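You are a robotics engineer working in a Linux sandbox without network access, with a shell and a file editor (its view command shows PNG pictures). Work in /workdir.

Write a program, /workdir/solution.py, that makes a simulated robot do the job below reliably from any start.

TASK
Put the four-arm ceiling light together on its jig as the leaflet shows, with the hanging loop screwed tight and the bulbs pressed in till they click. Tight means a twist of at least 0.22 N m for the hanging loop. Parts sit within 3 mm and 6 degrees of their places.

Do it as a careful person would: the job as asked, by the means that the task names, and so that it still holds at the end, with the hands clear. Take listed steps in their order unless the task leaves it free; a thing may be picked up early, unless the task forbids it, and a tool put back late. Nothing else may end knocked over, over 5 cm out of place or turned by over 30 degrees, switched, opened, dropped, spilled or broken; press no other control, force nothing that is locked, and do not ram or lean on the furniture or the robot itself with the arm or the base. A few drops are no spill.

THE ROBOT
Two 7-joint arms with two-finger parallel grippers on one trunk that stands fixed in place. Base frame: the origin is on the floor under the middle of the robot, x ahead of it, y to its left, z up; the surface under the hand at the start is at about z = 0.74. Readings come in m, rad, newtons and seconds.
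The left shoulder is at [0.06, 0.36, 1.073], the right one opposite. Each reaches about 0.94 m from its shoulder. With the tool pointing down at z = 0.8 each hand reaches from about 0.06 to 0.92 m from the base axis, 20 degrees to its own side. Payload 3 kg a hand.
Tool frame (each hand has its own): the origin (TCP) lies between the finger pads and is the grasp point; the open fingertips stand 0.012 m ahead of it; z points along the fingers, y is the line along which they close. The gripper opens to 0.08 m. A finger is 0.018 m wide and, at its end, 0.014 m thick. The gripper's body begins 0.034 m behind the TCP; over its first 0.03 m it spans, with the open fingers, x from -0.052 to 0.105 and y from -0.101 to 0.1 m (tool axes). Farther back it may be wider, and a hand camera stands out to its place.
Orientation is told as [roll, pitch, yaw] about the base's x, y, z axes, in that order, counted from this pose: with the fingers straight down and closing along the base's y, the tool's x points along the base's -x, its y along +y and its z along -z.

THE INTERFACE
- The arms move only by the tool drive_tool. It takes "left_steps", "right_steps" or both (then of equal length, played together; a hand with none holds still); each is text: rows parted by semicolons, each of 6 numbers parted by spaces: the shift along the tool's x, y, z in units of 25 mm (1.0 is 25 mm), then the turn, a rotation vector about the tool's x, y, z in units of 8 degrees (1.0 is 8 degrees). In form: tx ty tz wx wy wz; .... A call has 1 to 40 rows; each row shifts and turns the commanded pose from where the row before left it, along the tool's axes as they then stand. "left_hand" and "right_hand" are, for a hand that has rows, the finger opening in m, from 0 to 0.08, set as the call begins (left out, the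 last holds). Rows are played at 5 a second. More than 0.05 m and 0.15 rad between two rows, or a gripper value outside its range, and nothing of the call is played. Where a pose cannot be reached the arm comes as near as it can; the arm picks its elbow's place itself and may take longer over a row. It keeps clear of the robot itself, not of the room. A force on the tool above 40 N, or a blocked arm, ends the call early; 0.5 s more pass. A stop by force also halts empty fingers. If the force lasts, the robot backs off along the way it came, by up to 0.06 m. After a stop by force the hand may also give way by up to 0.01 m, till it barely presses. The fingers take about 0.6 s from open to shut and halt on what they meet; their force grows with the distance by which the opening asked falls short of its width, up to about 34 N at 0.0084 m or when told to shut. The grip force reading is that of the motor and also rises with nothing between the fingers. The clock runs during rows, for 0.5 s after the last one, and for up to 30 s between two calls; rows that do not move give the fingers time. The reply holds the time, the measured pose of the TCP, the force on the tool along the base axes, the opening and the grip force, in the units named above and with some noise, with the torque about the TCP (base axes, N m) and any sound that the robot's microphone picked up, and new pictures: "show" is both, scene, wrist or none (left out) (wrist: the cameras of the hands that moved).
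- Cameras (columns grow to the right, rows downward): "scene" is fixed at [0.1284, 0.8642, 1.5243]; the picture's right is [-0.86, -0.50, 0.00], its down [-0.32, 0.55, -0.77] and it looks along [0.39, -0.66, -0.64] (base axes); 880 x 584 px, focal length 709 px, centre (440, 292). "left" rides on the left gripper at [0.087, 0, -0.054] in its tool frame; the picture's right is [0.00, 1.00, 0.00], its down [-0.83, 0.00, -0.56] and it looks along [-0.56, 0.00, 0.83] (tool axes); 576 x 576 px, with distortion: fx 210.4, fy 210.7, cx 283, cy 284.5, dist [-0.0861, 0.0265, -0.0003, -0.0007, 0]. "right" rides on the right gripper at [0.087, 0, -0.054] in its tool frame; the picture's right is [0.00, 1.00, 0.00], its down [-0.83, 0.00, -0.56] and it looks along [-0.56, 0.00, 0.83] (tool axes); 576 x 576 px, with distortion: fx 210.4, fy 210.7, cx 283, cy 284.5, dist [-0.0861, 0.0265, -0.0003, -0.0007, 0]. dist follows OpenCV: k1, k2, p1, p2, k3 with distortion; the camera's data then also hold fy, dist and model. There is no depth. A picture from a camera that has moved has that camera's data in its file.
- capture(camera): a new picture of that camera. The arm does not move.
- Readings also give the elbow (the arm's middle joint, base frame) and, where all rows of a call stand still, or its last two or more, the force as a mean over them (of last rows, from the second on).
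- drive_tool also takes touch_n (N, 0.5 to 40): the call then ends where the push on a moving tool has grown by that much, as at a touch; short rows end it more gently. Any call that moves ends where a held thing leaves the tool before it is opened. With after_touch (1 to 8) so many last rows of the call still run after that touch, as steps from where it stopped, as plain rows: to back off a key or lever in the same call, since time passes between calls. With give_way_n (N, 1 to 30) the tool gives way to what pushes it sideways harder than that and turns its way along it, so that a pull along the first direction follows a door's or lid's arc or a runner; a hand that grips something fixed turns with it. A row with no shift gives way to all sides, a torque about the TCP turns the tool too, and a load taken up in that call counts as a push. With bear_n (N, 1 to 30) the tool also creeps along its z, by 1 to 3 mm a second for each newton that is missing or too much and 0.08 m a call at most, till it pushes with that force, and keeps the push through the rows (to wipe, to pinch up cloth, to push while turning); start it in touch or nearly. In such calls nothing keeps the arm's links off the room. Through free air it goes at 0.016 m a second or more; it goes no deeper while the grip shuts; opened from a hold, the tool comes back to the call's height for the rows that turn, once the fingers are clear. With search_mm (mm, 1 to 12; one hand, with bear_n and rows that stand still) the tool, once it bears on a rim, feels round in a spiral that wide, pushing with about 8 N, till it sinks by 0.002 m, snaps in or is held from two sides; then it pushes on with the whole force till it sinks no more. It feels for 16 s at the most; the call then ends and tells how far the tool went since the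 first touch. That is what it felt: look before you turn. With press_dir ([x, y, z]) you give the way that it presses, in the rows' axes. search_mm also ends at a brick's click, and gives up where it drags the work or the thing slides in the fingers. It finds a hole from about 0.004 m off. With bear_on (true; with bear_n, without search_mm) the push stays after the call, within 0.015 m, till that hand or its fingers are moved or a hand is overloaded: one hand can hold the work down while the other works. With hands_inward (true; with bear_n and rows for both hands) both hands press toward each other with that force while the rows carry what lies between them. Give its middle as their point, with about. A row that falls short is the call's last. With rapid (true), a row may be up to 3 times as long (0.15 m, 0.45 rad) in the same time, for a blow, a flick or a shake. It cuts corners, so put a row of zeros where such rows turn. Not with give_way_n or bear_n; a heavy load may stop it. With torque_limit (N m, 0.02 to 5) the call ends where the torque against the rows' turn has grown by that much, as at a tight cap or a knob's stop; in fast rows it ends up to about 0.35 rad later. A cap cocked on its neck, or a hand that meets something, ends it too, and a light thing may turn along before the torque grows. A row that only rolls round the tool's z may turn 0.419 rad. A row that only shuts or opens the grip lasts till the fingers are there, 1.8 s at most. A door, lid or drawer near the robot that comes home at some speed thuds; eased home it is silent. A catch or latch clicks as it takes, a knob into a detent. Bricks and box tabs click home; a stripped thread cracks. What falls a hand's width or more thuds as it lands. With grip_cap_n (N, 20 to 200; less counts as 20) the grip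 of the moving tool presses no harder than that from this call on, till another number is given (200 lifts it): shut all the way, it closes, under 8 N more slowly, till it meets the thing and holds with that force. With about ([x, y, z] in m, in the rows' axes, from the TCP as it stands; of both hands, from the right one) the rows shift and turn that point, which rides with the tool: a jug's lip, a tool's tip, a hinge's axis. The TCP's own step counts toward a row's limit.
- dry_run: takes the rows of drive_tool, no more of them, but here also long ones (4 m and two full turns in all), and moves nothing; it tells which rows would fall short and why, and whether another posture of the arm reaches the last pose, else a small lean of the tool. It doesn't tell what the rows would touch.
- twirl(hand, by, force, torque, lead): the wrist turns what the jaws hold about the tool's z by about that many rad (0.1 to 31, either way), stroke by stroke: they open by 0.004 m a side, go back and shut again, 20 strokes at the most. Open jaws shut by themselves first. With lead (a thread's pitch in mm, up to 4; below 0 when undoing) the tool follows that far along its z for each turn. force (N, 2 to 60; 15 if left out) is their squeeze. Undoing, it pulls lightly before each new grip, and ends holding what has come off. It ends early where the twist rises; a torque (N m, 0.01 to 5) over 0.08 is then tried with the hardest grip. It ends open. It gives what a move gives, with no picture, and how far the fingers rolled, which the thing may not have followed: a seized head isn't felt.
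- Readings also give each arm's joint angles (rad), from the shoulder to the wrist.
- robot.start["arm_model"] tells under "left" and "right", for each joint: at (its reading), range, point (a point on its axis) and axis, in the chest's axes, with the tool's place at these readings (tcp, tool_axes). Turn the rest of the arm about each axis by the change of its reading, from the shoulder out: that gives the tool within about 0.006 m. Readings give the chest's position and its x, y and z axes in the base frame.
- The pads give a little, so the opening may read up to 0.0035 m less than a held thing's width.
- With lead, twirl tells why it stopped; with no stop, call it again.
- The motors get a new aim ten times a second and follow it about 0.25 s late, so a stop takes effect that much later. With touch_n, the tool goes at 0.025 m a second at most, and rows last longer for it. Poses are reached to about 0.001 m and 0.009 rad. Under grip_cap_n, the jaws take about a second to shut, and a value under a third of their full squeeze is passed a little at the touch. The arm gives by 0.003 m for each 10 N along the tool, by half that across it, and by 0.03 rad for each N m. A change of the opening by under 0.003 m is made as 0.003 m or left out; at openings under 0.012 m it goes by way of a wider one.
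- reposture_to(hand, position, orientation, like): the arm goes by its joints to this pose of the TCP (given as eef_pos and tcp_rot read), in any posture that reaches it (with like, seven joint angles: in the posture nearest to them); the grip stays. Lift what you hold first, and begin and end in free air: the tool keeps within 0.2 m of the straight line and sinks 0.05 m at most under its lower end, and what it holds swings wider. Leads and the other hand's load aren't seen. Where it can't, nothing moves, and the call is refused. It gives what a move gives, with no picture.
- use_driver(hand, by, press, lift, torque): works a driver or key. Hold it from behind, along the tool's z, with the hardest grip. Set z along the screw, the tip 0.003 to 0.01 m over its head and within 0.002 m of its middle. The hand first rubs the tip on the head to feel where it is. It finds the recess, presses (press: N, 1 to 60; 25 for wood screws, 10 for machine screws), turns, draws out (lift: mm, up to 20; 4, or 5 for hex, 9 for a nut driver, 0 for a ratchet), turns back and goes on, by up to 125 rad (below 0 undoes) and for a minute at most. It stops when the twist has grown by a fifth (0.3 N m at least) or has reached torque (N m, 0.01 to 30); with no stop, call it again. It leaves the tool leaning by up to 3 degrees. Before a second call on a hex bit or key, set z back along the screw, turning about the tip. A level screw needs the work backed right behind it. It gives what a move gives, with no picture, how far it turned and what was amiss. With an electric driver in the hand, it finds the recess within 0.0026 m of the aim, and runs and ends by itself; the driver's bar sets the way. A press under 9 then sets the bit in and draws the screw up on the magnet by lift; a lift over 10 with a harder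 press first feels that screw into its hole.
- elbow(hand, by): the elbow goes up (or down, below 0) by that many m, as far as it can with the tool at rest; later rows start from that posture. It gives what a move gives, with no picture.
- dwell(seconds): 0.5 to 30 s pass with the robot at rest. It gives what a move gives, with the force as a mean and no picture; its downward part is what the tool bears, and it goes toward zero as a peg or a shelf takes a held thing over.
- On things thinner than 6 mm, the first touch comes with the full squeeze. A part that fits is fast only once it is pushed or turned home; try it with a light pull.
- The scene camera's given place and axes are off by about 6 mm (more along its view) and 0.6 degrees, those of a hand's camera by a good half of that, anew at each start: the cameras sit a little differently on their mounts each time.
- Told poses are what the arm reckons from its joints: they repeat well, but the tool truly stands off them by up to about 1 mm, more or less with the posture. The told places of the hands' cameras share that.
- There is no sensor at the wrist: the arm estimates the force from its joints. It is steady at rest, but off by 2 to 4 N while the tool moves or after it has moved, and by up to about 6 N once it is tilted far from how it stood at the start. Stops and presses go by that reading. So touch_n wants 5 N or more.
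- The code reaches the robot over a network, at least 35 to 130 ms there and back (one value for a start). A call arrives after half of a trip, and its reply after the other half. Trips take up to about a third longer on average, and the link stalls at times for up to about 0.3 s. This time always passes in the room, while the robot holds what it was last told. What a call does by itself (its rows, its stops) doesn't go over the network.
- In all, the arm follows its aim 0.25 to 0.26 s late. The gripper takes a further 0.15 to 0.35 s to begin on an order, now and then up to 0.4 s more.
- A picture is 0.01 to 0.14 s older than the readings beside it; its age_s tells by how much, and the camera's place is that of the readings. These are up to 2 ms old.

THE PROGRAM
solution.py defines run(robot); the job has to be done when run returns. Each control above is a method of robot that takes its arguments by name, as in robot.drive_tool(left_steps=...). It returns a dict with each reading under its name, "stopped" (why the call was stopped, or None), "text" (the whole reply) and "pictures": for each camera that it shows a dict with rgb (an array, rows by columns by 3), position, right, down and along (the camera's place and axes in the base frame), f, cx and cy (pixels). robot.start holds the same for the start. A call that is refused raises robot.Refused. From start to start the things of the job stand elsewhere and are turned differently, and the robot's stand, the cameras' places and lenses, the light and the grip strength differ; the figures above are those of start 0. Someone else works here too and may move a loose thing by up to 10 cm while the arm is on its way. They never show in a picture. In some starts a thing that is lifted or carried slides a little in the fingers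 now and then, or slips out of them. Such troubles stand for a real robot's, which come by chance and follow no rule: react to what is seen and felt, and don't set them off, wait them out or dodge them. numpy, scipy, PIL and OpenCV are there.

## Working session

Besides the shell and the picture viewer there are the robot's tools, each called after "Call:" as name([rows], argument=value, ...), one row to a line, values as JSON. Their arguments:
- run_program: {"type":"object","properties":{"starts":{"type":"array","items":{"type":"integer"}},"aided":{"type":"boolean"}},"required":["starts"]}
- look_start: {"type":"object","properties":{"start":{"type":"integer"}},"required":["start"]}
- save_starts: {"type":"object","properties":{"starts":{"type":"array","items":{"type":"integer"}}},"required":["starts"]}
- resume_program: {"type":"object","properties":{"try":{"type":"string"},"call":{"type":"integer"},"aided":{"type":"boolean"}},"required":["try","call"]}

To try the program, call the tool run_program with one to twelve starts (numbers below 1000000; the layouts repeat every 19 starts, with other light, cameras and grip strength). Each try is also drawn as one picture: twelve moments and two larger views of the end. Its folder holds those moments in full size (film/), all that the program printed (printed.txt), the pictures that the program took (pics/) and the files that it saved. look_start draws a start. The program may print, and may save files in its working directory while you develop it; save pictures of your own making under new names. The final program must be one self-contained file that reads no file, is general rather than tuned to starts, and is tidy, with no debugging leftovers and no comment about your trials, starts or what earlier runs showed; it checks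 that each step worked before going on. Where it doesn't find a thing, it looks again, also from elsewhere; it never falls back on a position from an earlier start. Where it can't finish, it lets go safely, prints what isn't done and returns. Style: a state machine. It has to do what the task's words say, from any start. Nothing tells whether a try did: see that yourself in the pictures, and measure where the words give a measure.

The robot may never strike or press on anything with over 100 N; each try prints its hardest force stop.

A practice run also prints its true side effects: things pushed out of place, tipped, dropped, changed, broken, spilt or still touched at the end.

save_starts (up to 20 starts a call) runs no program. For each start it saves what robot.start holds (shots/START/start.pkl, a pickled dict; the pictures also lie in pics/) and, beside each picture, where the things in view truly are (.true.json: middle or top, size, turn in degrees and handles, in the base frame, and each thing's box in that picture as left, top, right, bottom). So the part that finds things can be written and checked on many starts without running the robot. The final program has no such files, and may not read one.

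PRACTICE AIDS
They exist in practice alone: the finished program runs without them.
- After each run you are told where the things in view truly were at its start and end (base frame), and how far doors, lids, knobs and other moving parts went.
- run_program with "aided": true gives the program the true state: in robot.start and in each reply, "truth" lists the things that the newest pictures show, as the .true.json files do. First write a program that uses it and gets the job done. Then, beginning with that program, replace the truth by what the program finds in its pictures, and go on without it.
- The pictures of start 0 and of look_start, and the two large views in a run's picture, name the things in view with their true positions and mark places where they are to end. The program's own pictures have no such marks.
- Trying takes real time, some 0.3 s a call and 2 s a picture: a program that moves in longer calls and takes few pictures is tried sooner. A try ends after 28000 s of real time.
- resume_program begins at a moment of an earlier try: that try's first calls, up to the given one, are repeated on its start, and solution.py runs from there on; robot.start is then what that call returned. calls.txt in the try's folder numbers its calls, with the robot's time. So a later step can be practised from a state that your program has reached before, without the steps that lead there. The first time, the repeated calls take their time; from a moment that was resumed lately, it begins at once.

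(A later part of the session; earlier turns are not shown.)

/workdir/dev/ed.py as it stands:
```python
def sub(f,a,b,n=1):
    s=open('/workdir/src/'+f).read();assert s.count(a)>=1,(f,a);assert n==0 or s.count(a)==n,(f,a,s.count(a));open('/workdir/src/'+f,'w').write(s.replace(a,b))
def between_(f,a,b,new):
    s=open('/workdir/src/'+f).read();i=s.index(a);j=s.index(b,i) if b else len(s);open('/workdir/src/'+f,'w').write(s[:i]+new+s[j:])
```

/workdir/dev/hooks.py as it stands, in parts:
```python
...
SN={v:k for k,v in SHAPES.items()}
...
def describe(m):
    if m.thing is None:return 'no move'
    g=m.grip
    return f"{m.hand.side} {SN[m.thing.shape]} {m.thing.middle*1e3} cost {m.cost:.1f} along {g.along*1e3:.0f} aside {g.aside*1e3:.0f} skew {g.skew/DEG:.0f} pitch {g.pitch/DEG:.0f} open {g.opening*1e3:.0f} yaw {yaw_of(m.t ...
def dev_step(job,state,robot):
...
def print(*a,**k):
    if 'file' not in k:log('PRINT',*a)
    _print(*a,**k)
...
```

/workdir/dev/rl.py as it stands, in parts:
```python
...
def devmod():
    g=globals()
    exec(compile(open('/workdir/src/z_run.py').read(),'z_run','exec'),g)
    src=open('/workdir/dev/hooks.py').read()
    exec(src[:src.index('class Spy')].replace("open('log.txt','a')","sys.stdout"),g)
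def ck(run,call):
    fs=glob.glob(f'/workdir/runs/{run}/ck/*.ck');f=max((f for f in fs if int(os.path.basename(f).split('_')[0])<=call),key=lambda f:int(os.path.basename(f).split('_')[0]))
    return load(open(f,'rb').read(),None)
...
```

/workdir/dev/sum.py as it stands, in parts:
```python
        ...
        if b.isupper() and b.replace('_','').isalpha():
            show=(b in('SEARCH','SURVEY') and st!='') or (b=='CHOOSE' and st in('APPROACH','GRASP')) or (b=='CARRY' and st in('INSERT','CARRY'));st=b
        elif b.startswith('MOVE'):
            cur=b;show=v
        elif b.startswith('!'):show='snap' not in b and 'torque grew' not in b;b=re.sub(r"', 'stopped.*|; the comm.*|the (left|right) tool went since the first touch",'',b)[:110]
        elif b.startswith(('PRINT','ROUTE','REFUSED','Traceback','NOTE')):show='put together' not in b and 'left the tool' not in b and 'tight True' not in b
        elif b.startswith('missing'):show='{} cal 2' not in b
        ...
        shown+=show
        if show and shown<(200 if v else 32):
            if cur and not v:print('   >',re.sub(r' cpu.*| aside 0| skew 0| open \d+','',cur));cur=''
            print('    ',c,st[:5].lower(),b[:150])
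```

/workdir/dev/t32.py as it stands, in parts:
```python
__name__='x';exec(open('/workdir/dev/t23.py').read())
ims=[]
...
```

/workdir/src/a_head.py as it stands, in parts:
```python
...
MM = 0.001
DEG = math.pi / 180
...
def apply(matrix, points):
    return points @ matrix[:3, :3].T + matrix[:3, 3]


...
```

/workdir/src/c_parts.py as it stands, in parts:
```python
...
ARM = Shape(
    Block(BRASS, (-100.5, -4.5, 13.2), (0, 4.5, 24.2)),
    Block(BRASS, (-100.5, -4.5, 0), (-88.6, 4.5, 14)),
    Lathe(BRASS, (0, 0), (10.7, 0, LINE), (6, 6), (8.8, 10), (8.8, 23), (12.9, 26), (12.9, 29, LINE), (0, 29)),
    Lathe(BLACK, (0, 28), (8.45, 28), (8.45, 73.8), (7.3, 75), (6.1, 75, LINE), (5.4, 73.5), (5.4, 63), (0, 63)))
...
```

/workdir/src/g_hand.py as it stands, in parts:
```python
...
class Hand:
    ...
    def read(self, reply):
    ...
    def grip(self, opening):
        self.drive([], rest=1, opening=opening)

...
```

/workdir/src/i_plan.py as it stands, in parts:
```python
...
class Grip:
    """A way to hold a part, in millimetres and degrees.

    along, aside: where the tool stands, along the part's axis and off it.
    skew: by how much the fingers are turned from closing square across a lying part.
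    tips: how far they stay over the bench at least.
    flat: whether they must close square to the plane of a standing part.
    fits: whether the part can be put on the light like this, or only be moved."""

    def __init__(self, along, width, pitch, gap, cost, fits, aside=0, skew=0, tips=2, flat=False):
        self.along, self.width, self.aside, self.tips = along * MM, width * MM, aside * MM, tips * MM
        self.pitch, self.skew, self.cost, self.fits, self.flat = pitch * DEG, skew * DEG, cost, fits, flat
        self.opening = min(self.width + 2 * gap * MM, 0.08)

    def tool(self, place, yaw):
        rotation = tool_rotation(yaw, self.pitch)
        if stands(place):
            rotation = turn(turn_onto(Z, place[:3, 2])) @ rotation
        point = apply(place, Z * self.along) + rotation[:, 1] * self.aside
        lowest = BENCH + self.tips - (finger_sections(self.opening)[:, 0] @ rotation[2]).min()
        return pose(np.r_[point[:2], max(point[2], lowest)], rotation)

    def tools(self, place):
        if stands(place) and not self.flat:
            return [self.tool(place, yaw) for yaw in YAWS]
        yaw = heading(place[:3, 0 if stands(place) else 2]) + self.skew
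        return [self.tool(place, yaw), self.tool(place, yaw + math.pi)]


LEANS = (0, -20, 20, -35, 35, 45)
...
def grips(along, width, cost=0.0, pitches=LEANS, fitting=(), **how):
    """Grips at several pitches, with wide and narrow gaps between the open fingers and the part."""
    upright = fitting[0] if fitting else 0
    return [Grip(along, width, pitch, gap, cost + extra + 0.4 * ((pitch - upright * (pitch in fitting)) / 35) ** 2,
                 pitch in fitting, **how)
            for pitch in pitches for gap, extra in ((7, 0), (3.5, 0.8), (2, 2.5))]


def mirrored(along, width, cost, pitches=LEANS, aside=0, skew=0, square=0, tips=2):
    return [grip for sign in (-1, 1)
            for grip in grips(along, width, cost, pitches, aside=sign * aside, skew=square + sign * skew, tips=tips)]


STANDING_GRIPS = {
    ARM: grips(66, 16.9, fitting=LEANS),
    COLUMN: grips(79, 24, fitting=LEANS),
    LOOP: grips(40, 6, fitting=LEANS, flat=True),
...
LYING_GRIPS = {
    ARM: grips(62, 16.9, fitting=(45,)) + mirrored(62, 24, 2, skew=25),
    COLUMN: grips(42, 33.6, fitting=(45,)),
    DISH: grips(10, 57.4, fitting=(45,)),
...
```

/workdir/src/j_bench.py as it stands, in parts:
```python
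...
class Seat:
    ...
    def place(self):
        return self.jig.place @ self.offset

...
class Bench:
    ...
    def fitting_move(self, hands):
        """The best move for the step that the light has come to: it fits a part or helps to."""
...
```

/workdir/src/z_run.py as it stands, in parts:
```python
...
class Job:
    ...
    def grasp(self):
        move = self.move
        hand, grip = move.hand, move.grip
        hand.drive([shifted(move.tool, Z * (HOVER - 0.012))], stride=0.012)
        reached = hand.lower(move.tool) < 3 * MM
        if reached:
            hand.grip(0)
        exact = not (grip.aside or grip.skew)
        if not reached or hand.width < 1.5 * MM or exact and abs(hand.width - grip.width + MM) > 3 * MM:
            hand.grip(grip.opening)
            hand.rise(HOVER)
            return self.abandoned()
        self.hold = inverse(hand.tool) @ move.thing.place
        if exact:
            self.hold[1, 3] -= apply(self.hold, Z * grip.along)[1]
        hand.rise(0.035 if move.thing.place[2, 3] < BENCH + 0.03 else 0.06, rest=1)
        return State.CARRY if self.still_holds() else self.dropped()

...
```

View /workdir/dev/a.png

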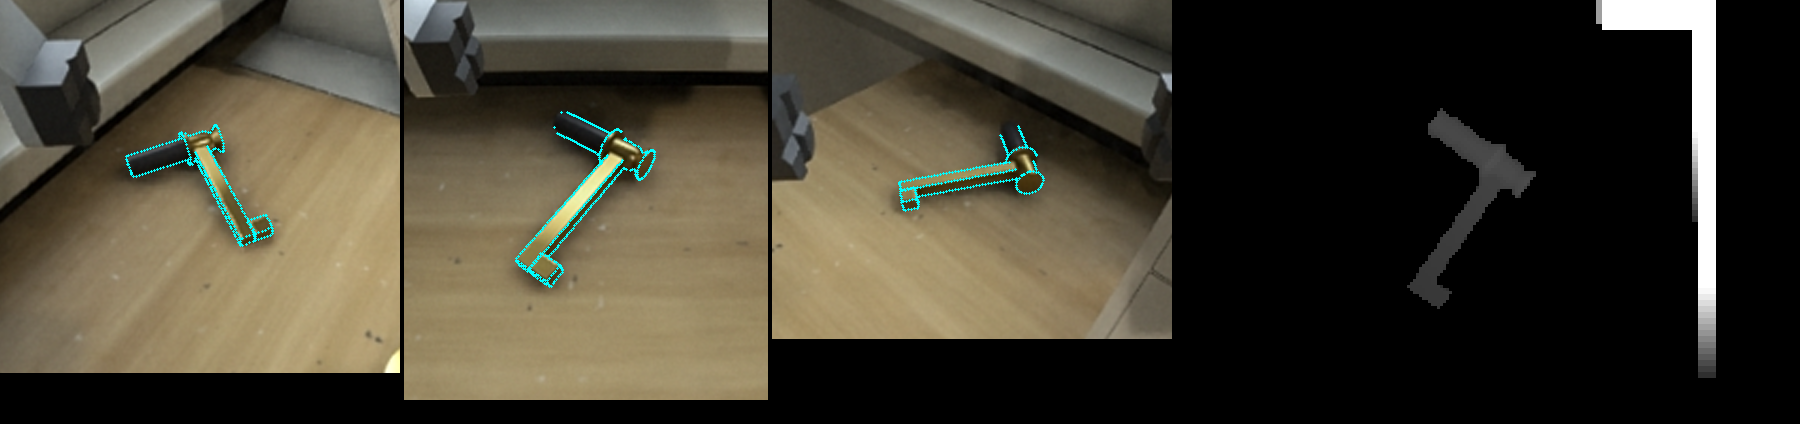

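```bash
cd /workdir; python - <<'E'
exec(open('dev/ed.py').read())
sub('i_plan.py','''    along, aside: where the tool stands, along the part's axis and off it.
''','''    along, out, aside: where the tool stands: along the part's axis, along its x, and along the line of closing.
''')
sub('i_plan.py','''fits, aside=0, skew=0, tips=2, flat=False):
        self.along, self.width, self.aside, self.tips = along * MM, width * MM, aside * MM, tips * MM
''','''fits, out=0, aside=0, skew=0, tips=2, flat=False):
        self.point, self.width, self.aside, self.tips = np.array([out, 0, along]) * MM, width * MM, aside * MM, tips * MM
''')
sub('i_plan.py','apply(place, Z * self.along)','apply(place, self.point)')
sub('z_run.py','apply(self.hold, Z * grip.along)','apply(self.hold, grip.point)')
sub('i_plan.py','''    ARM: grips(66, 16.9, fitting=LEANS),
''','''    ARM: (grips(66, 16.9, fitting=LEANS)
          + [grip for out in (-45, -75) for grip in grips(19, 9, 3, out=out, flat=True)]),      # by the bar
''')
sub('i_plan.py','''    ARM: grips(62, 16.9, fitting=(45,)) + mirrored(62, 24, 2, skew=25),
''','''    ARM: (grips(62, 16.9, fitting=(45,)) + mirrored(62, 24, 2, skew=25)
          + [grip for out in (-35, -55, -75) for grip in grips(18.7, 11, 2, out=out, skew=90, tips=1)]),
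''')
for f in ('dev/hooks.py','dev/t23.py'):
    s=open(f).read().replace('g.along*','g.point[2]*');open(f,'w').write(s)
E
cat > dev/u3.py <<'E'
exec(open('/workdir/dev/rl.py').read())
for run,c in (('025_start7',149),):
    job,state,c=ck(run,c);print(state,c)
    for h in job.hands:h.failures=[]
    b=job.bench
    for k in range(3):
        t0=time.time();m=b.fitting_move(job.hands)
        if not m.thing:print('none');break
        g=m.grip;print(m.hand.side,SN[m.thing.shape],m.thing.middle*1e3,m.thing.place[2,:3],'cost %.1f'%m.cost,g.pitch/DEG,g.point*1e3,bool(m.seat),m.goal[:3,3]*1e3,m.goal[2,:3],time.time()-t0)
        if m.seat:break
        m.thing.place=m.goal;m.thing.set_aside+=1
E
python dev/u3.py; sh dev/dev.sh
```

```text
State.CHOOSE 149
left ARM [913.7 373.5 750.2] [ 0.1 -1.  -0. ] cost 3.6 -20.0 [-75.    0.   18.7] False [376.4 157.5 752.9] [ 0.1 -1.   0. ] 1.3431496620178223
left ARM [420.  120.  749.2] [ 0.1 -1.   0. ] cost 0.9 45.0 [ 0.  0. 62.] False [420.  163.8 740. ] [0. 0. 1.] 1.187551736831665
left ARM [420.  120.  777.5] [0. 0. 1.] cost 0.6 20.0 [ 0.  0. 66.] True [ 569.4 -101.4  775. ] [0. 0. 1.] 0.6464269161224365
2334 lines
```

Call:
run_program(starts=[11,12,13,14,15,16,17,18,9], aided=true)

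```text
start 11: the program crashed; ended at 174 s after 42 calls; force stops 0; side effects: none; picture: runs/026_start11/film.png
truly, at the start (base frame, m): light arm middle [0.738, 0.386, 0.777], turned -128.0 degrees; glass dish middle [0.522, 0.085, 0.747], turned -65.0 degrees; candle tube middle [0.563, -0.34, 0.76], turned -67.0 degrees; light arm middle [0.471, 0.187, 0.777], turned -15.0 degrees; glass dish middle [0.631, -0.202, 0.747], turned 159.0 degrees; candle tube middle [0.734, -0.19, 0.76], turned -66.0 degrees; light arm middle [0.638, 0.41, 0.777], turned -85.0 degrees; glass dish middle [0.538, -0.06, 0.747], turned -12.0 degrees; candle tube middle [0.622, -0.334, 0.76], turned 75.0 degrees; light arm middle [0.946, 0.213, 0.777], turned 178.0 degrees; glass dish middle [0.642, -0.103, 0.747], turned 170.0 degrees; candle tube middle [0.511, -0.364, 0.76], turned -78.0 degrees; brass column middle [0.657, 0.228, 0.783], turned 64.0 degrees; candle bulb middle [0.447, -0.139, 0.752], turned 175.0 degrees; candle bulb middle [0.555, -0.187, 0.752], turned 6.0 degrees; candle bulb middle [0.659, -0.483, 0.752], turned -133.0 degrees
truly, at the end (base frame, m): light arm middle [0.738, 0.386, 0.777], turned -128.0 degrees; glass dish middle [0.522, 0.085, 0.747], turned -65.0 degrees; candle tube middle [0.563, -0.34, 0.76], turned -67.0 degrees; light arm middle [0.471, 0.187, 0.777], turned -15.0 degrees; glass dish middle [0.631, -0.202, 0.747], turned 159.0 degrees; candle tube middle [0.734, -0.19, 0.76], turned -66.0 degrees; light arm middle [0.638, 0.41, 0.777], turned -85.0 degrees; glass dish middle [0.538, -0.06, 0.747], turned -12.0 degrees; candle tube middle [0.622, -0.334, 0.76], turned 75.0 degrees; light arm middle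 [0.946, 0.213, 0.777], turned 178.0 degrees; glass dish middle [0.642, -0.103, 0.747], turned 170.0 degrees; candle tube middle [0.511, -0.364, 0.76], turned -78.0 degrees; brass column middle [0.657, 0.228, 0.783], turned 64.0 degrees; candle bulb middle [0.447, -0.139, 0.752], turned 175.0 degrees; candle bulb middle [0.555, -0.187, 0.752], turned 6.0 degrees; candle bulb middle [0.659, -0.483, 0.752], turned -133.0 degrees
Traceback (most recent call last):
  File "solution.py", line 2333, in run
    else:Job(robot).run()
         ~~~~~~~~~~~~~~^^
  File "solution.py", line 1770, in run
    state = getattr(self, state.name.lower())()
  File "solution.py", line 2276, in g
    try:r=f(job)
          ~^^^^^
  File "solution.py", line 1837, in survey
    seen[hand] += self.views_from(hand, [hand.mirrored(*spot) for spot in poses])
                  ~~~~~~~~~~~~~~~^^^^^^^^^^^^^^^^^^^^^^^^^^^^^^^^^^^^^^^^^^^^^^^^
  File "solution.py", line 1803, in views_from
    return [hand.look() for tool in tools if self.travel(hand, tool, 0.08)]
                                             ~~~~~~~~~~~^^^^^^^^^^^^^^^^^^
  File "solution.py", line 1800, in travel
    return self.follow_route(hand, end, opening)
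           ~~~~~~~~~~~~~~~~~^^^^^^^^^^^^^^^^^^^^
  File "solution.py", line 2236, in g
    r=f(s,*a,**k);after(s,r,*a,**k);return r
  File "solution.py", line 1787, in follow_route
    path = route(hand.chain, hand.aim, end, self.terrain(), near)
                                            ~~~~~~~~~~~~^^
  File "solution.py", line 1780, in terrain
    return self.bench.terrain(*[self.move.thing] * (self.hold is not None))
                                ^^^^^^^^^^^^^^^
AttributeError: 'NoneType' object has no attribute 'thing'

start 12: the program ran to its end; ended at 2496 s after 822 calls; force stops 0; side effects: none; picture: runs/026_start12/film.png
truly, at the start (base frame, m): light arm middle [0.543, 0.134, 0.777], turned -101.0 degrees; glass dish middle [0.741, 0.005, 0.747], turned 75.0 degrees; candle tube middle [0.538, -0.079, 0.76], turned 67.0 degrees; light arm middle [0.468, -0.006, 0.777], turned 65.0 degrees; glass dish middle [0.462, -0.159, 0.747], turned 68.0 degrees; candle tube middle [0.599, -0.233, 0.76], turned 130.0 degrees; light arm middle [0.714, 0.277, 0.777], turned 52.0 degrees; glass dish middle [0.713, -0.151, 0.747], turned 7.0 degrees; candle tube middle [0.645, -0.332, 0.76], turned -95.0 degrees; light arm middle [0.602, 0.331, 0.777], turned 133.0 degrees; glass dish middle [0.844, -0.467, 0.747], turned 123.0 degrees; candle tube middle [0.584, -0.309, 0.76], turned 88.0 degrees; brass column middle [0.738, 0.44, 0.783], turned -35.0 degrees; candle bulb middle [0.515, -0.247, 0.752], turned -58.0 degrees; candle bulb middle [0.504, -0.364, 0.752], turned -45.0 degrees; candle bulb middle [0.842, -0.332, 0.752], turned -27.0 degrees
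truly, at the end (base frame, m): light arm middle [0.7, -0.07, 0.812], turned -45.0 degrees; glass dish middle [0.731, -0.101, 0.811], turned 87.0 degrees; candle tube middle [0.732, 0.06, 0.829], turned 6.0 degrees; light arm middle [0.6, -0.07, 0.812], turned -136.0 degrees; glass dish middle [0.57, 0.062, 0.811], turned 113.0 degrees; candle tube middle [0.569, -0.1, 0.829], turned 70.0 degrees; light arm middle [0.6, 0.03, 0.812], turned 135.0 degrees; glass dish middle [0.732, 0.06, 0.811], turned -178.0 degrees; candle tube middle [0.731, -0.101, 0.829], turned -27.0 degrees; light arm middle [0.701, 0.03, 0.812], turned 44.0 degrees; glass dish middle [0.569, -0.1, 0.811], turned -65.0 degrees; candle tube middle [0.57, 0.062, 0.829], turned 118.0 degrees; brass column middle [0.65, -0.02, 0.841], turned -69.0 degrees; candle bulb middle [0.569, 0.061, 0.868], turned 176.0 degrees; candle bulb middle [0.732, 0.061, 0.868], turned 155.0 degrees; candle bulb middle [0.731, -0.101, 0.868], turned -135.0 degrees
The arm slipped out of the fingers.
The arm slipped out of the fingers.
The column slipped out of the fingers.
The column slipped out of the fingers.
The hanging loop slipped out of the fingers.
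The hanging loop slipped out of the fingers.
The dish slipped out of the fingers.
The candle tube slipped out of the fingers.
The bulb slipped out of the fingers.
The bulb slipped out of the fingers.
The light is put together.

start 13: the program ran to its end; ended at 2363 s after 731 calls; force stops 0; side effects: none; picture: runs/026_start13/film.png
truly, at the start (base frame, m): light arm middle [0.614, 0.445, 0.777], turned -122.0 degrees; glass dish middle [0.475, -0.264, 0.747], turned 80.0 degrees; candle tube middle [0.528, -0.33, 0.76], turned 6.0 degrees; light arm middle [0.493, 0.125, 0.777], turned 171.0 degrees; glass dish middle [0.51, -0.031, 0.747], turned -16.0 degrees; candle tube middle [0.791, 0.117, 0.76], turned 78.0 degrees; light arm middle [0.735, 0.206, 0.777], turned -71.0 degrees; glass dish middle [0.934, -0.245, 0.747], turned -52.0 degrees; candle tube middle [0.916, -0.351, 0.76], turned -73.0 degrees; light arm middle [0.734, 0.519, 0.777], turned -64.0 degrees; glass dish middle [0.705, -0.203, 0.747], turned -112.0 degrees; candle tube middle [0.574, -0.141, 0.76], turned 127.0 degrees; brass column middle [0.918, 0.379, 0.783], turned -41.0 degrees; candle bulb middle [0.693, -0.055, 0.752], turned 11.0 degrees; candle bulb middle [0.789, -0.075, 0.752], turned 59.0 degrees; candle bulb middle [0.654, -0.128, 0.752], turned 64.0 degrees
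truly, at the end (base frame, m): 
The arm slipped out of the fingers.
The arm slipped out of the fingers.
The column slipped out of the fingers.
The column slipped out of the fingers.
The hanging loop slipped out of the fingers.
The hanging loop slipped out of the fingers.
The hanging loop slipped out of the fingers.
The hanging loop slipped out of the fingers.
The hanging loop slipped out of the fingers.
The dish slipped out of the fingers.
The dish slipped out of the fingers.
The candle tube slipped out of the fingers.
The bulb slipped out of the fingers.
Not done: 1 x dish not fitted; 4 x candle tube not fitted; 4 x bulb not fitted.

start 14: the program ran to its end; ended at 1235 s after 356 calls; force stops 1, the hardest at 40 N; side effects: none; picture: runs/026_start14/film.png
truly, at the start (base frame, m): light arm middle [0.713, 0.201, 0.777], turned -160.0 degrees; glass dish middle [0.518, -0.173, 0.747], turned -158.0 degrees; candle tube middle [0.525, -0.044, 0.76], turned 58.0 degrees; light arm middle [0.492, 0.097, 0.777], turned 31.0 degrees; glass dish middle [0.358, -0.226, 0.747], turned -93.0 degrees; candle tube middle [0.765, -0.016, 0.76], turned 176.0 degrees; light arm middle [0.669, 0.279, 0.777], turned 165.0 degrees; glass dish middle [0.857, -0.29, 0.747], turned -179.0 degrees; candle tube middle [0.734, -0.498, 0.76], turned 77.0 degrees; light arm middle [0.461, 0.32, 0.777], turned -120.0 degrees; glass dish middle [0.707, -0.212, 0.747], turned -73.0 degrees; candle tube middle [0.593, 0.042, 0.76], turned 74.0 degrees; brass column middle [0.609, 0.366, 0.783], turned -86.0 degrees; candle bulb middle [0.736, -0.133, 0.752], turned 49.0 degrees; candle bulb middle [0.723, -0.418, 0.752], turned -113.0 degrees; candle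 bulb middle [0.521, -0.317, 0.752], turned -167.0 degrees
truly, at the end (base frame, m): light arm middle [0.701, 0.079, 0.812], turned 43.0 degrees; glass dish middle [0.518, -0.173, 0.747], turned -158.0 degrees; candle tube middle [0.525, -0.044, 0.76], turned 58.0 degrees; light arm middle [0.7, -0.02, 0.812], turned -46.0 degrees; glass dish middle [0.358, -0.226, 0.747], turned -93.0 degrees; candle tube middle [0.764, -0.007, 0.752], turned 164.0 degrees; light arm middle [0.6, -0.02, 0.812], turned -135.0 degrees; glass dish middle [0.857, -0.29, 0.747], turned -179.0 degrees; candle tube middle [0.734, -0.498, 0.76], turned 77.0 degrees; light arm middle [0.6, 0.08, 0.812], turned 135.0 degrees; glass dish middle [0.707, -0.212, 0.747], turned -73.0 degrees; candle tube middle [0.361, 0.26, 0.76], turned -107.0 degrees; brass column middle [0.67, 0.092, 0.782], turned -93.0 degrees; candle bulb middle [0.381, 0.16, 0.752], turned -106.0 degrees; candle bulb middle [0.723, -0.418, 0.752], turned -113.0 degrees; candle bulb middle [0.521, -0.317, 0.752], turned -167.0 degrees
The bulb slipped out of the fingers.
The candle tube slipped out of the fingers.
The arm slipped out of the fingers.
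The arm slipped out of the fingers.
The column slipped out of the fingers.
The column slipped out of the fingers.
The column slipped out of the fingers.
Not done: 1 x column not fitted; 1 x hanging loop not fitted; 4 x dish not fitted; 4 x candle tube not fitted; 4 x bulb not fitted; the hanging loop is not tight.

start 15: the program ran to its end; ended at 1871 s after 605 calls; force stops 0; side effects: none; picture: runs/026_start15/film.png
truly, at the start (base frame, m): light arm middle [0.663, 0.366, 0.777], turned -23.0 degrees; glass dish middle [0.598, 0.115, 0.747], turned -149.0 degrees; candle tube middle [0.644, -0.003, 0.76], turned -65.0 degrees; light arm middle [0.492, 0.397, 0.777], turned 58.0 degrees; glass dish middle [0.736, -0.143, 0.747], turned -79.0 degrees; candle tube middle [0.49, 0.058, 0.76], turned 32.0 degrees; light arm middle [0.525, 0.574, 0.777], turned -3.0 degrees; glass dish middle [0.798, 0.099, 0.747], turned -176.0 degrees; candle tube middle [0.852, -0.177, 0.76], turned 108.0 degrees; light arm middle [0.79, 0.339, 0.777], turned -61.0 degrees; glass dish middle [0.542, -0.067, 0.747], turned -177.0 degrees; candle tube middle [0.566, -0.242, 0.76], turned -178.0 degrees; brass column middle [0.767, 0.545, 0.783], turned 89.0 degrees; candle bulb middle [0.772, 0.007, 0.752], turned -163.0 degrees; candle bulb middle [0.874, -0.361, 0.752], turned 113.0 degrees; candle bulb middle [0.496, -0.163, 0.752], turned -135.0 degrees
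truly, at the end (base frame, m): light arm middle [0.75, 0.18, 0.812], turned 45.0 degrees; glass dish middle [0.647, -0.002, 0.747], turned -155.0 degrees; candle tube middle [0.66, -0.062, 0.76], turned 135.0 degrees; light arm middle [0.65, 0.181, 0.812], turned 135.0 degrees; glass dish middle [0.619, 0.05, 0.811], turned -154.0 degrees; candle tube middle [0.48, 0.059, 0.76], turned 32.0 degrees; light arm middle [0.649, 0.081, 0.812], turned -135.0 degrees; glass dish middle [0.62, 0.212, 0.811], turned -135.0 degrees; candle tube middle [0.852, -0.177, 0.76], turned 108.0 degrees; light arm middle [0.75, 0.08, 0.812], turned -46.0 degrees; glass dish middle [0.782, 0.211, 0.811], turned -12.0 degrees; candle tube middle [0.566, -0.242, 0.76], turned -178.0 degrees; brass column middle [0.7, 0.131, 0.841], turned 59.0 degrees; candle bulb middle [0.401, -0.02, 0.752], turned -135.0 degrees; candle bulb middle [0.874, -0.361, 0.752], turned 113.0 degrees; candle bulb middle [0.496, -0.163, 0.752], turned -135.0 degrees
The dish slipped out of the fingers.
The dish slipped out of the fingers.
The bulb slipped out of the fingers.
The arm slipped out of the fingers.
The arm slipped out of the fingers.
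The hanging loop slipped out of the fingers.
Not done: 1 x dish not fitted; 4 x candle tube not fitted; 4 x bulb not fitted.

start 16: the program ran to its end; ended at 3125 s after 946 calls; force stops 0; side effects: none; picture: runs/026_start16/film.png
truly, at the start (base frame, m): light arm middle [0.63, 0.423, 0.777], turned -11.0 degrees; glass dish middle [0.595, -0.261, 0.747], turned -116.0 degrees; candle tube middle [0.558, -0.118, 0.76], turned -156.0 degrees; light arm middle [0.526, 0.346, 0.777], turned -7.0 degrees; glass dish middle [0.589, -0.369, 0.747], turned -58.0 degrees; candle tube middle [0.577, 0.048, 0.76], turned -82.0 degrees; light arm middle [0.805, 0.332, 0.777], turned -175.0 degrees; glass dish middle [0.74, -0.082, 0.747], turned -53.0 degrees; candle tube middle [0.933, -0.314, 0.76], turned -167.0 degrees; light arm middle [0.756, 0.195, 0.777], turned 107.0 degrees; glass dish middle [0.802, -0.2, 0.747], turned -85.0 degrees; candle tube middle [0.481, -0.334, 0.76], turned -144.0 degrees; brass column middle [0.352, 0.186, 0.783], turned -82.0 degrees; candle bulb middle [0.695, -0.393, 0.752], turned -99.0 degrees; candle bulb middle [0.638, -0.146, 0.752], turned -69.0 degrees; candle bulb middle [0.548, -0.059, 0.752], turned -101.0 degrees
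truly, at the end (base frame, m): light arm middle [0.7, 0.03, 0.812], turned -46.0 degrees; glass dish middle [0.57, 0.163, 0.811], turned 79.0 degrees; candle tube middle [0.732, 0.161, 0.829], turned 101.0 degrees; light arm middle [0.599, 0.031, 0.812], turned -136.0 degrees; glass dish middle [0.732, 0.162, 0.811], turned 127.0 degrees; candle tube middle [0.57, 0.163, 0.829], turned -143.0 degrees; light arm middle [0.7, 0.13, 0.812], turned 45.0 degrees; glass dish middle [0.567, 0.001, 0.811], turned -53.0 degrees; candle tube middle [0.568, 0.001, 0.829], turned -77.0 degrees; light arm middle [0.601, 0.131, 0.812], turned 134.0 degrees; glass dish middle [0.731, -0.001, 0.811], turned 110.0 degrees; candle tube middle [0.731, -0.002, 0.829], turned 35.0 degrees; brass column middle [0.649, 0.08, 0.841], turned -144.0 degrees; candle bulb middle [0.731, 0.161, 0.868], turned 59.0 degrees; candle bulb middle [0.57, 0.162, 0.868], turned 45.0 degrees; candle bulb middle [0.241, -0.137, 0.752], turned 2.0 degrees
The arm slipped out of the fingers.
The arm slipped out of the fingers.
The column slipped out of the fingers.
The column slipped out of the fingers.
The hanging loop slipped out of the fingers.
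The dish slipped out of the fingers.
The candle tube slipped out of the fingers.
The bulb slipped out of the fingers.
The bulb slipped out of the fingers.
Not done: 1 x bulb not fitted.

start 17: the program ran to its end; ended at 2087 s after 694 calls; force stops 0; side effects: none; picture: runs/026_start17/film.png
truly, at the start (base frame, m): light arm middle [0.877, 0.443, 0.777], turned 174.0 degrees; glass dish middle [0.552, 0.037, 0.747], turned 57.0 degrees; candle tube middle [0.498, 0.306, 0.76], turned -173.0 degrees; light arm middle [0.636, 0.266, 0.777], turned -68.0 degrees; glass dish middle [0.938, -0.278, 0.747], turned -35.0 degrees; candle tube middle [0.474, -0.001, 0.76], turned 121.0 degrees; light arm middle [0.75, 0.408, 0.777], turned 121.0 degrees; glass dish middle [0.663, -0.122, 0.747], turned 109.0 degrees; candle tube middle [0.69, 0.023, 0.76], turned -106.0 degrees; light arm middle [0.574, 0.501, 0.777], turned -169.0 degrees; glass dish middle [0.569, -0.355, 0.747], turned -170.0 degrees; candle tube middle [0.671, -0.044, 0.76], turned 66.0 degrees; brass column middle [0.861, 0.539, 0.783], turned -142.0 degrees; candle bulb middle [0.468, -0.161, 0.752], turned -9.0 degrees; candle bulb middle [0.666, -0.316, 0.752], turned 8.0 degrees; candle bulb middle [0.858, -0.194, 0.752], turned -55.0 degrees
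truly, at the end (base frame, m): light arm middle [0.649, 0.08, 0.812], turned -135.0 degrees; glass dish middle [0.781, 0.049, 0.811], turned 73.0 degrees; candle tube middle [0.618, 0.049, 0.829], turned 116.0 degrees; light arm middle [0.651, 0.181, 0.812], turned 134.0 degrees; glass dish middle [0.781, 0.211, 0.811], turned -52.0 degrees; candle tube middle [0.62, 0.213, 0.829], turned 136.0 degrees; glass dish middle [0.619, 0.05, 0.811], turned -145.0 degrees; candle tube middle [0.781, 0.049, 0.829], turned -135.0 degrees; light arm middle [0.749, 0.08, 0.812], turned -46.0 degrees; glass dish middle [0.621, 0.213, 0.811], turned -80.0 degrees; candle tube middle [0.782, 0.212, 0.829], turned -174.0 degrees; brass column middle [0.7, 0.13, 0.841], turned 35.0 degrees; candle bulb middle [0.618, 0.05, 0.868], turned -76.0 degrees; candle bulb middle [0.78, 0.048, 0.868], turned -134.0 degrees; candle bulb middle [0.781, 0.211, 0.868], turned 105.0 degrees; candle bulb middle [0.62, 0.213, 0.868], turned -158.0 degrees
The arm slipped out of the fingers.
The arm slipped out of the fingers.
The dish slipped out of the fingers.
The dish slipped out of the fingers.
The bulb slipped out of the fingers.
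The bulb slipped out of the fingers.
The light is put together.

start 18: the program ran to its end; ended at 1833 s after 605 calls; force stops 0; side effects: none; picture: runs/026_start18/film.png
truly, at the start (base frame, m): light arm middle [0.452, 0.146, 0.777], turned 102.0 degrees; glass dish middle [0.706, -0.122, 0.747], turned -158.0 degrees; candle tube middle [0.649, -0.353, 0.76], turned -115.0 degrees; light arm middle [0.578, 0.076, 0.777], turned -82.0 degrees; glass dish middle [0.935, -0.25, 0.747], turned -120.0 degrees; candle tube middle [0.489, 0.016, 0.76], turned 23.0 degrees; light arm middle [0.734, 0.168, 0.777], turned 4.0 degrees; glass dish middle [0.516, -0.062, 0.747], turned -137.0 degrees; candle tube middle [0.626, -0.119, 0.76], turned 101.0 degrees; light arm middle [0.584, 0.239, 0.777], turned 51.0 degrees; glass dish middle [0.44, -0.23, 0.747], turned -134.0 degrees; candle tube middle [0.622, -0.285, 0.76], turned -45.0 degrees; brass column middle [0.853, 0.402, 0.783], turned -48.0 degrees; candle bulb middle [0.726, -0.415, 0.752], turned 99.0 degrees; candle bulb middle [0.803, -0.18, 0.752], turned 35.0 degrees; candle bulb middle [0.754, -0.278, 0.752], turned 1.0 degrees
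truly, at the end (base frame, m): light arm middle [0.75, -0.02, 0.812], turned -46.0 degrees; glass dish middle [0.62, 0.113, 0.811], turned -161.0 degrees; candle tube middle [0.781, -0.052, 0.829], turned -70.0 degrees; light arm middle [0.75, 0.08, 0.812], turned 45.0 degrees; glass dish middle [0.782, 0.111, 0.811], turned -150.0 degrees; candle tube middle [0.62, 0.113, 0.829], turned 113.0 degrees; light arm middle [0.65, -0.019, 0.812], turned -136.0 degrees; glass dish middle [0.781, -0.051, 0.811], turned -106.0 degrees; candle tube middle [0.619, -0.05, 0.829], turned 88.0 degrees; light arm middle [0.65, 0.081, 0.812], turned 134.0 degrees; glass dish middle [0.619, -0.049, 0.811], turned 137.0 degrees; candle tube middle [0.781, 0.111, 0.829], turned 165.0 degrees; brass column middle [0.7, 0.03, 0.841], turned -125.0 degrees; candle bulb middle [0.781, 0.111, 0.868], turned 105.0 degrees; candle bulb middle [0.62, 0.112, 0.868], turned 45.0 degrees; candle bulb middle [0.781, -0.052, 0.868], turned -136.0 degrees
The hanging loop slipped out of the fingers.
The dish slipped out of the fingers.
The light is put together.

start 9: the program ran to its end; ended at 952 s after 258 calls; force stops 0; side effects: none; picture: runs/026_start9/film.png
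truly, at the start (base frame, m): light arm middle [0.401, 0.179, 0.777], turned 161.0 degrees; glass dish middle [0.598, -0.28, 0.747], turned 137.0 degrees; candle tube middle [0.756, -0.129, 0.76], turned 24.0 degrees; light arm middle [0.565, 0.296, 0.777], turned 63.0 degrees; glass dish middle [0.884, -0.318, 0.747], turned -174.0 degrees; candle tube middle [0.598, 0.069, 0.76], turned -78.0 degrees; light arm middle [0.647, 0.254, 0.777], turned 76.0 degrees; glass dish middle [0.699, -0.253, 0.747], turned 83.0 degrees; candle tube middle [0.515, 0.091, 0.76], turned 142.0 degrees; light arm middle [0.849, 0.313, 0.777], turned 20.0 degrees; glass dish middle [0.412, -0.222, 0.747], turned -146.0 degrees; candle tube middle [0.467, -0.051, 0.76], turned -28.0 degrees; brass column middle [0.668, 0.077, 0.783], turned 86.0 degrees; candle bulb middle [0.811, -0.317, 0.752], turned -26.0 degrees; candle bulb middle [0.62, -0.383, 0.752], turned 153.0 degrees; candle bulb middle [0.485, -0.409, 0.752], turned 18.0 degrees
truly, at the end (base frame, m): light arm middle [0.6, -0.07, 0.812], turned -135.0 degrees; glass dish middle [0.598, -0.28, 0.747], turned 137.0 degrees; candle tube middle [0.745, -0.328, 0.752], turned -105.0 degrees; light arm middle [0.6, 0.031, 0.812], turned 135.0 degrees; glass dish middle [0.884, -0.318, 0.747], turned -174.0 degrees; candle tube middle [0.46, 0.24, 0.76], turned 73.0 degrees; light arm middle [0.7, 0.03, 0.812], turned 45.0 degrees; glass dish middle [0.699, -0.253, 0.747], turned 83.0 degrees; candle tube middle [0.515, 0.091, 0.76], turned 142.0 degrees; light arm middle [0.854, 0.265, 0.75], turned 32.0 degrees; glass dish middle [0.412, -0.222, 0.747], turned -146.0 degrees; candle tube middle [0.467, -0.051,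 0.76], turned -28.0 degrees; brass column middle [0.668, 0.077, 0.783], turned 86.0 degrees; candle bulb middle [0.811, -0.317, 0.752], turned -26.0 degrees; candle bulb middle [0.62, -0.383, 0.752], turned 153.0 degrees; candle bulb middle [0.485, -0.409, 0.752], turned 18.0 degrees
The candle tube slipped out of the fingers.
The arm slipped out of the fingers.
The arm slipped out of the fingers.
Not done: 1 x arm not fitted; 1 x column not fitted; 1 x hanging loop not fitted; 4 x dish not fitted; 4 x candle tube not fitted; 4 x bulb not fitted; the hanging loop is not tight.
```

```bash
cd /workdir; python - <<'E'
s=open('dev/sum.py').read()
s=s.replace("and 'tight True' not in b","and 'tight True' not in b and 'slipped' not in b").replace("show=(b in('SEARCH','SURVEY') and st!='') or","show=(b=='SURVEY' and st!='') or (b=='SEARCH' and st not in('CARRY',)) or")
s=s.replace("show='snap' not in b and","show='snap' not in b and b!=\"! ['heard: thud']\" and 'sank' not in b and")
s=s.replace("shown<(200 if v else 32)","shown<(200 if v else 60)").replace("b[:150])","re.sub(r'(\\d\\d+)\\.\\d*',r'\\1',b.replace('PRINT ','').replace('NOTE ',''))[:130])").replace("re.sub(r' cpu.*| aside 0| skew 0| open \\d+','',cur)","re.sub(r'(\\d\\d+)\\.\\d*',r'\\1',re.sub(r' cpu.*| aside 0| skew 0| open \\d+|MOVE ','',cur))")
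open('dev/sum.py','w').write(s)
E
head -8 runs/026_start11/log.txt | cut -c1-100; python dev/sum.py 026_start9 026_start14 026_start15
```

```text
[   0      0] SURVEY
[   5     23]     settle [ 0.7 -0.5  0.1] [ 0.1 -0.1  0.1]
[   7     31]     settle [-1.   0.3 -0.2] [ 0.1 -0.1  0.1]
[   9     38]     settle [0.2 0.2 0.2] [ 0.  -0.2 -0.2]
[  11     44]     settle [ 0.2  0.3 -0.3] [ 0.3 -0.1  0.2]
[  14     56]     settle [-0.6 -0.2  0.2] [ 0.1 -0.1 -0.2]
[  16     63]     settle [ 0.   0.2 -0.2] [-0.3 -0.   0. ]
[  19     76]     settle [ 0.4  0.8 -0.2] [ 0.2  0.2 -0.1]
== 026_start9 9 moves 4 aside 0 snaps [ 258    952] END real 747 cpu 93 mem 302
   > right TUBE [ 755 -128 760] cost 2.1 along 34 pitch 20 yaw -210 -> ASIDE [ 520 -200 740]
     90 carry injected drop TUBE [ 739 -136 844]
     98 searc tumbled TUBE 3 None cpu 6
     106 searc found TUBE [ 744 -327 751] 0.61 ERR [-0.7 0.7 -0.2] tilt 89/90
   > left ARM [849 312 777] cost 1.3 along 66 pitch -20 yaw -30 -> SEAT [ 568 -100 775 ]
     120 carry injected drop ARM [ 866 242 1049]
     128 searc found ARM [854 265 749] 0.68 ERR [ 0.3 -0. -0.5] tilt 90/90 dyaw 0.1
   > left ARM [564 295 777] cost 0.5 along 66 pitch 0 yaw 30 -> SEAT [731 61 775 ]
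     156 carry injected drop ARM [649 267 989]
     164 searc found ARM [552 208 749] 0.68 ERR [-0.1 0.2 -0.1] tilt 90/90 dyaw 0.3
   > left ARM [377 19 749] cost 0.5 along 62 pitch 45 yaw -150 -> SEAT [568 61 775 ]
     211 surve SURVEY
     258 finis Not done: 1 x arm not fitted; 1 x column not fitted; 1 x hanging loop not fitted; 4 x dish not fitted; 4 x candle tube not fitted;
== 026_start14 15 moves 6 aside 0 snaps [ 356   1235] END real 937 cpu 113 mem 299
   > left BULB [ 658 -118 753] cost 2.4 along 29 pitch 0 yaw -17 -> ASIDE [ 385 -134 753]
     71 carry injected drop BULB [ 600 -139 809]
     79 searc found BULB [ 611 -137 751] 0.69 ERR [-124 -3.8 -0. ] tilt 92/94
   > right BULB [ 737 -133 752] cost 2.9 along 29 pitch 0 yaw -26 -> ASIDE [409 160 753]
     95 set_d ! ['stopped in row 10 (right hand): the force on the tool passed its limit at 40 N (the readings are from afte
   > right TUBE [765 -16 760] cost 2.1 along 34 pitch -20 yaw 15 -> ASIDE [ 460 -240 740]
     121 carry ! ['heard: thud
     129 searc found TUBE [765 -6.3 752] 0.63 ERR [1.1 0.6 0.7] tilt 90/90
   > right ARM [461 319 777] cost 0.3 along 66 pitch 0 yaw -150 -> SEAT [569 111 775 ]
     156 carry injected drop ARM [445 276 980]
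     164 searc found ARM [575 276 751] 0.6 ERR [1. 0.8 1.1] tilt 90/90 dyaw -0.7
   > right ARM [713 200 777] cost 0.6 along 66 pitch 20 yaw -195 -> SEAT [569 111 775 ]
     175 carry injected drop ARM [648 171 980]
     183 searc found ARM [697 188 777] 0.62 ERR [0.6 1. 0.5] tilt 0.0/0 dyaw -0.9
   > left ARM [672 282 777] cost 0.7 along 66 pitch 0 yaw -75 -> SEAT [570 -50 775 ]
     189 appro support ARM [697 188 777] None ERR [0.6 1. 0.5] tilt 0.0/0 dyaw -0.9
   > left COLUMN [610 366 782] cost 0.7 along 79 pitch 20 yaw 0 -> SEAT [651 30 799 ]
     270 carry injected drop COLUMN [621 342 961]
     278 searc found COLUMN [521 308 782] 0.74 ERR [ 0.9 0.4 -0.5] tilt 0.0/0
   > left COLUMN [521 308 782] cost 0.5 along 79 pitch 20 yaw 0 -> SEAT [651 30 799 ]
     288 carry injected drop COLUMN [521 307 959]
     296 searc found COLUMN [527 307 782] 0.73 ERR [ 0.8 -0.4 -0.5] tilt 0.0/0
   > left COLUMN [527 307 782] cost 0.5 along 79 pitch 20 yaw 0 -> SEAT [651 30 799 ]
     303 carry ! ['heard: thud
     311 searc tumbled COLUMN 3 (array([670, 91, 782]), 0.56, 'ERR [ 0.2 -0.1 0.3] tilt 146/146') cpu 9
     311 surve SURVEY
     356 finis Not done: 1 x column not fitted; 1 x hanging loop not fitted; 4 x dish not fitted; 4 x candle tube not fitted; 4 x bulb not fitted
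== 026_start15 29 moves 15 aside 0 snaps [ 605   1871] END real 1406 cpu 177 mem 302
   > left DISH [797 99 747] cost 5.0 along 0 pitch 0 yaw 30 -> ASIDE [ 620 -160 740]
     56 carry injected drop DISH [763 27 845 ]
     64 searc tumbled DISH 3 (array([774, 50, 782]), 0.68, 'ERR [-0.2 0.4 -0. ] tilt 0.1/0') cpu 7
   > left DISH [598 115 747] cost 1.7 along 17 pitch 0 yaw -30 -> ASIDE [ 620 -160 740]
     75 carry injected drop DISH [630 24 882 ]
     83 searc found TUBE [634 -47 760] 0.67 ERR [-0.1 -0.3 0.5] tilt 0.0/0
     83 searc tumbled DISH 3 (array([813, 5.2, 850]), 0.7, 'ERR [ 38 -44 68 ] tilt 72/0') cpu 7
   > left TUBE [634 -47 760] cost 0.8 along 34 pitch 0 yaw -195 -> ASIDE [660 -60 740]
     86 appro support DISH [541 -67 747] None ERR [-0.2 -0.1 0. ] tilt 0.0/0
   > right DISH [813 5.2 850] cost 2.1 along 10 pitch -35 yaw 58 -> ASIDE [480 180 740]
     130 appro support DISH [813 5.2 850] 0.17 ERR [ 38 -44 68 ] tilt 72/0
     130 searc SEARCH
     136 searc tumbled DISH 3 (array([646, -1.5, 746]), 0.51, 'ERR [-0.5 0.5 -0.2] tilt 176/180') cpu 6
   > left BULB [771 7.4 752] cost 8.1 along 29 skew 100 pitch 45 yaw -140 -> ASIDE [425 -34 753]
     157 appro support BULB [812 -64 752] None ERR [ 41 -71 0.2] tilt 93/94
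   > right BULB [812 -64 752] cost 2.9 along 29 pitch -20 yaw 51 -> ASIDE [350 280 753]
     237 carry injected drop BULB [795 -35 950]
     245 searc found BULB [814 -62 752] 0.66 ERR [-58 299 0.5] tilt 94/94
   > left ARM [789 338 777] cost 0.5 along 66 pitch 0 yaw -15 -> SEAT [618 49 775 ]
     277 carry injected drop ARM [790 249 983]
     285 searc found ARM [780 306 777] 0.65 ERR [-0.2 -0.2 0.5] tilt 0.0/0 dyaw -0.0
   > left ARM [663 366 777] cost 0.4 along 66 pitch 0 yaw -75 -> SEAT [781 211 775 ]
     311 carry injected drop ARM [724 324 981]
     319 searc found ARM [657 272 749] 0.64 ERR [ 0.8 0.3 -0.2] tilt 90/90 dyaw -0.3
   > left COLUMN [767 544 782] cost 0.3 along 79 pitch 0 yaw -150 -> SEAT [700 130 799 ]
     377 inser seat sup 0.39 moved [-0. -0.2 0. ] [0. 0. 0.] [700 130 799 ]
     382 relea seat sup 0.41 moved [-0.1 -0.4 -0. ] [0. 0. 0.] [699 130 799 ]
   > left LOOP [610 266 748] cost 4.9 along 8 pitch 45 yaw -259 -> SEAT [700 130 890]
     385 choos CHOOSE
   > left LOOP [610 260 747] cost 4.0 along 32 skew -35 pitch 12 yaw 67 -> ASIDE [648 299 752]
     395 carry injected drop LOOP [623 281 845]
     403 searc found LOOP [617 269 748] 0.54
   > left DISH [480 181 747] cost 0.5 along 17 pitch 20 yaw 30 -> SEAT [618 211 804 ]
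     537 choos CHOOSE
   > left DISH [480 181 747] cost 0.6 along 17 pitch 20 yaw -90 -> SEAT [618 211 804 ]
     539 appro support DISH [480 181 747] 0.05 ERR [-32 -79 0. ] tilt 0.0/0
     539 searc SEARCH
     545 searc found DISH [512 260 747] 0.67 ERR [-0.3 0.3 0. ] tilt 0.0/0
   > left DISH [512 260 747] cost 0.6 along 17 pitch 20 yaw -15 -> SEAT [618 211 804 ]
     560 surve SURVEY
     605 finis Not done: 1 x dish not fitted; 4 x candle tube not fitted; 4 x bulb not fitted.
```

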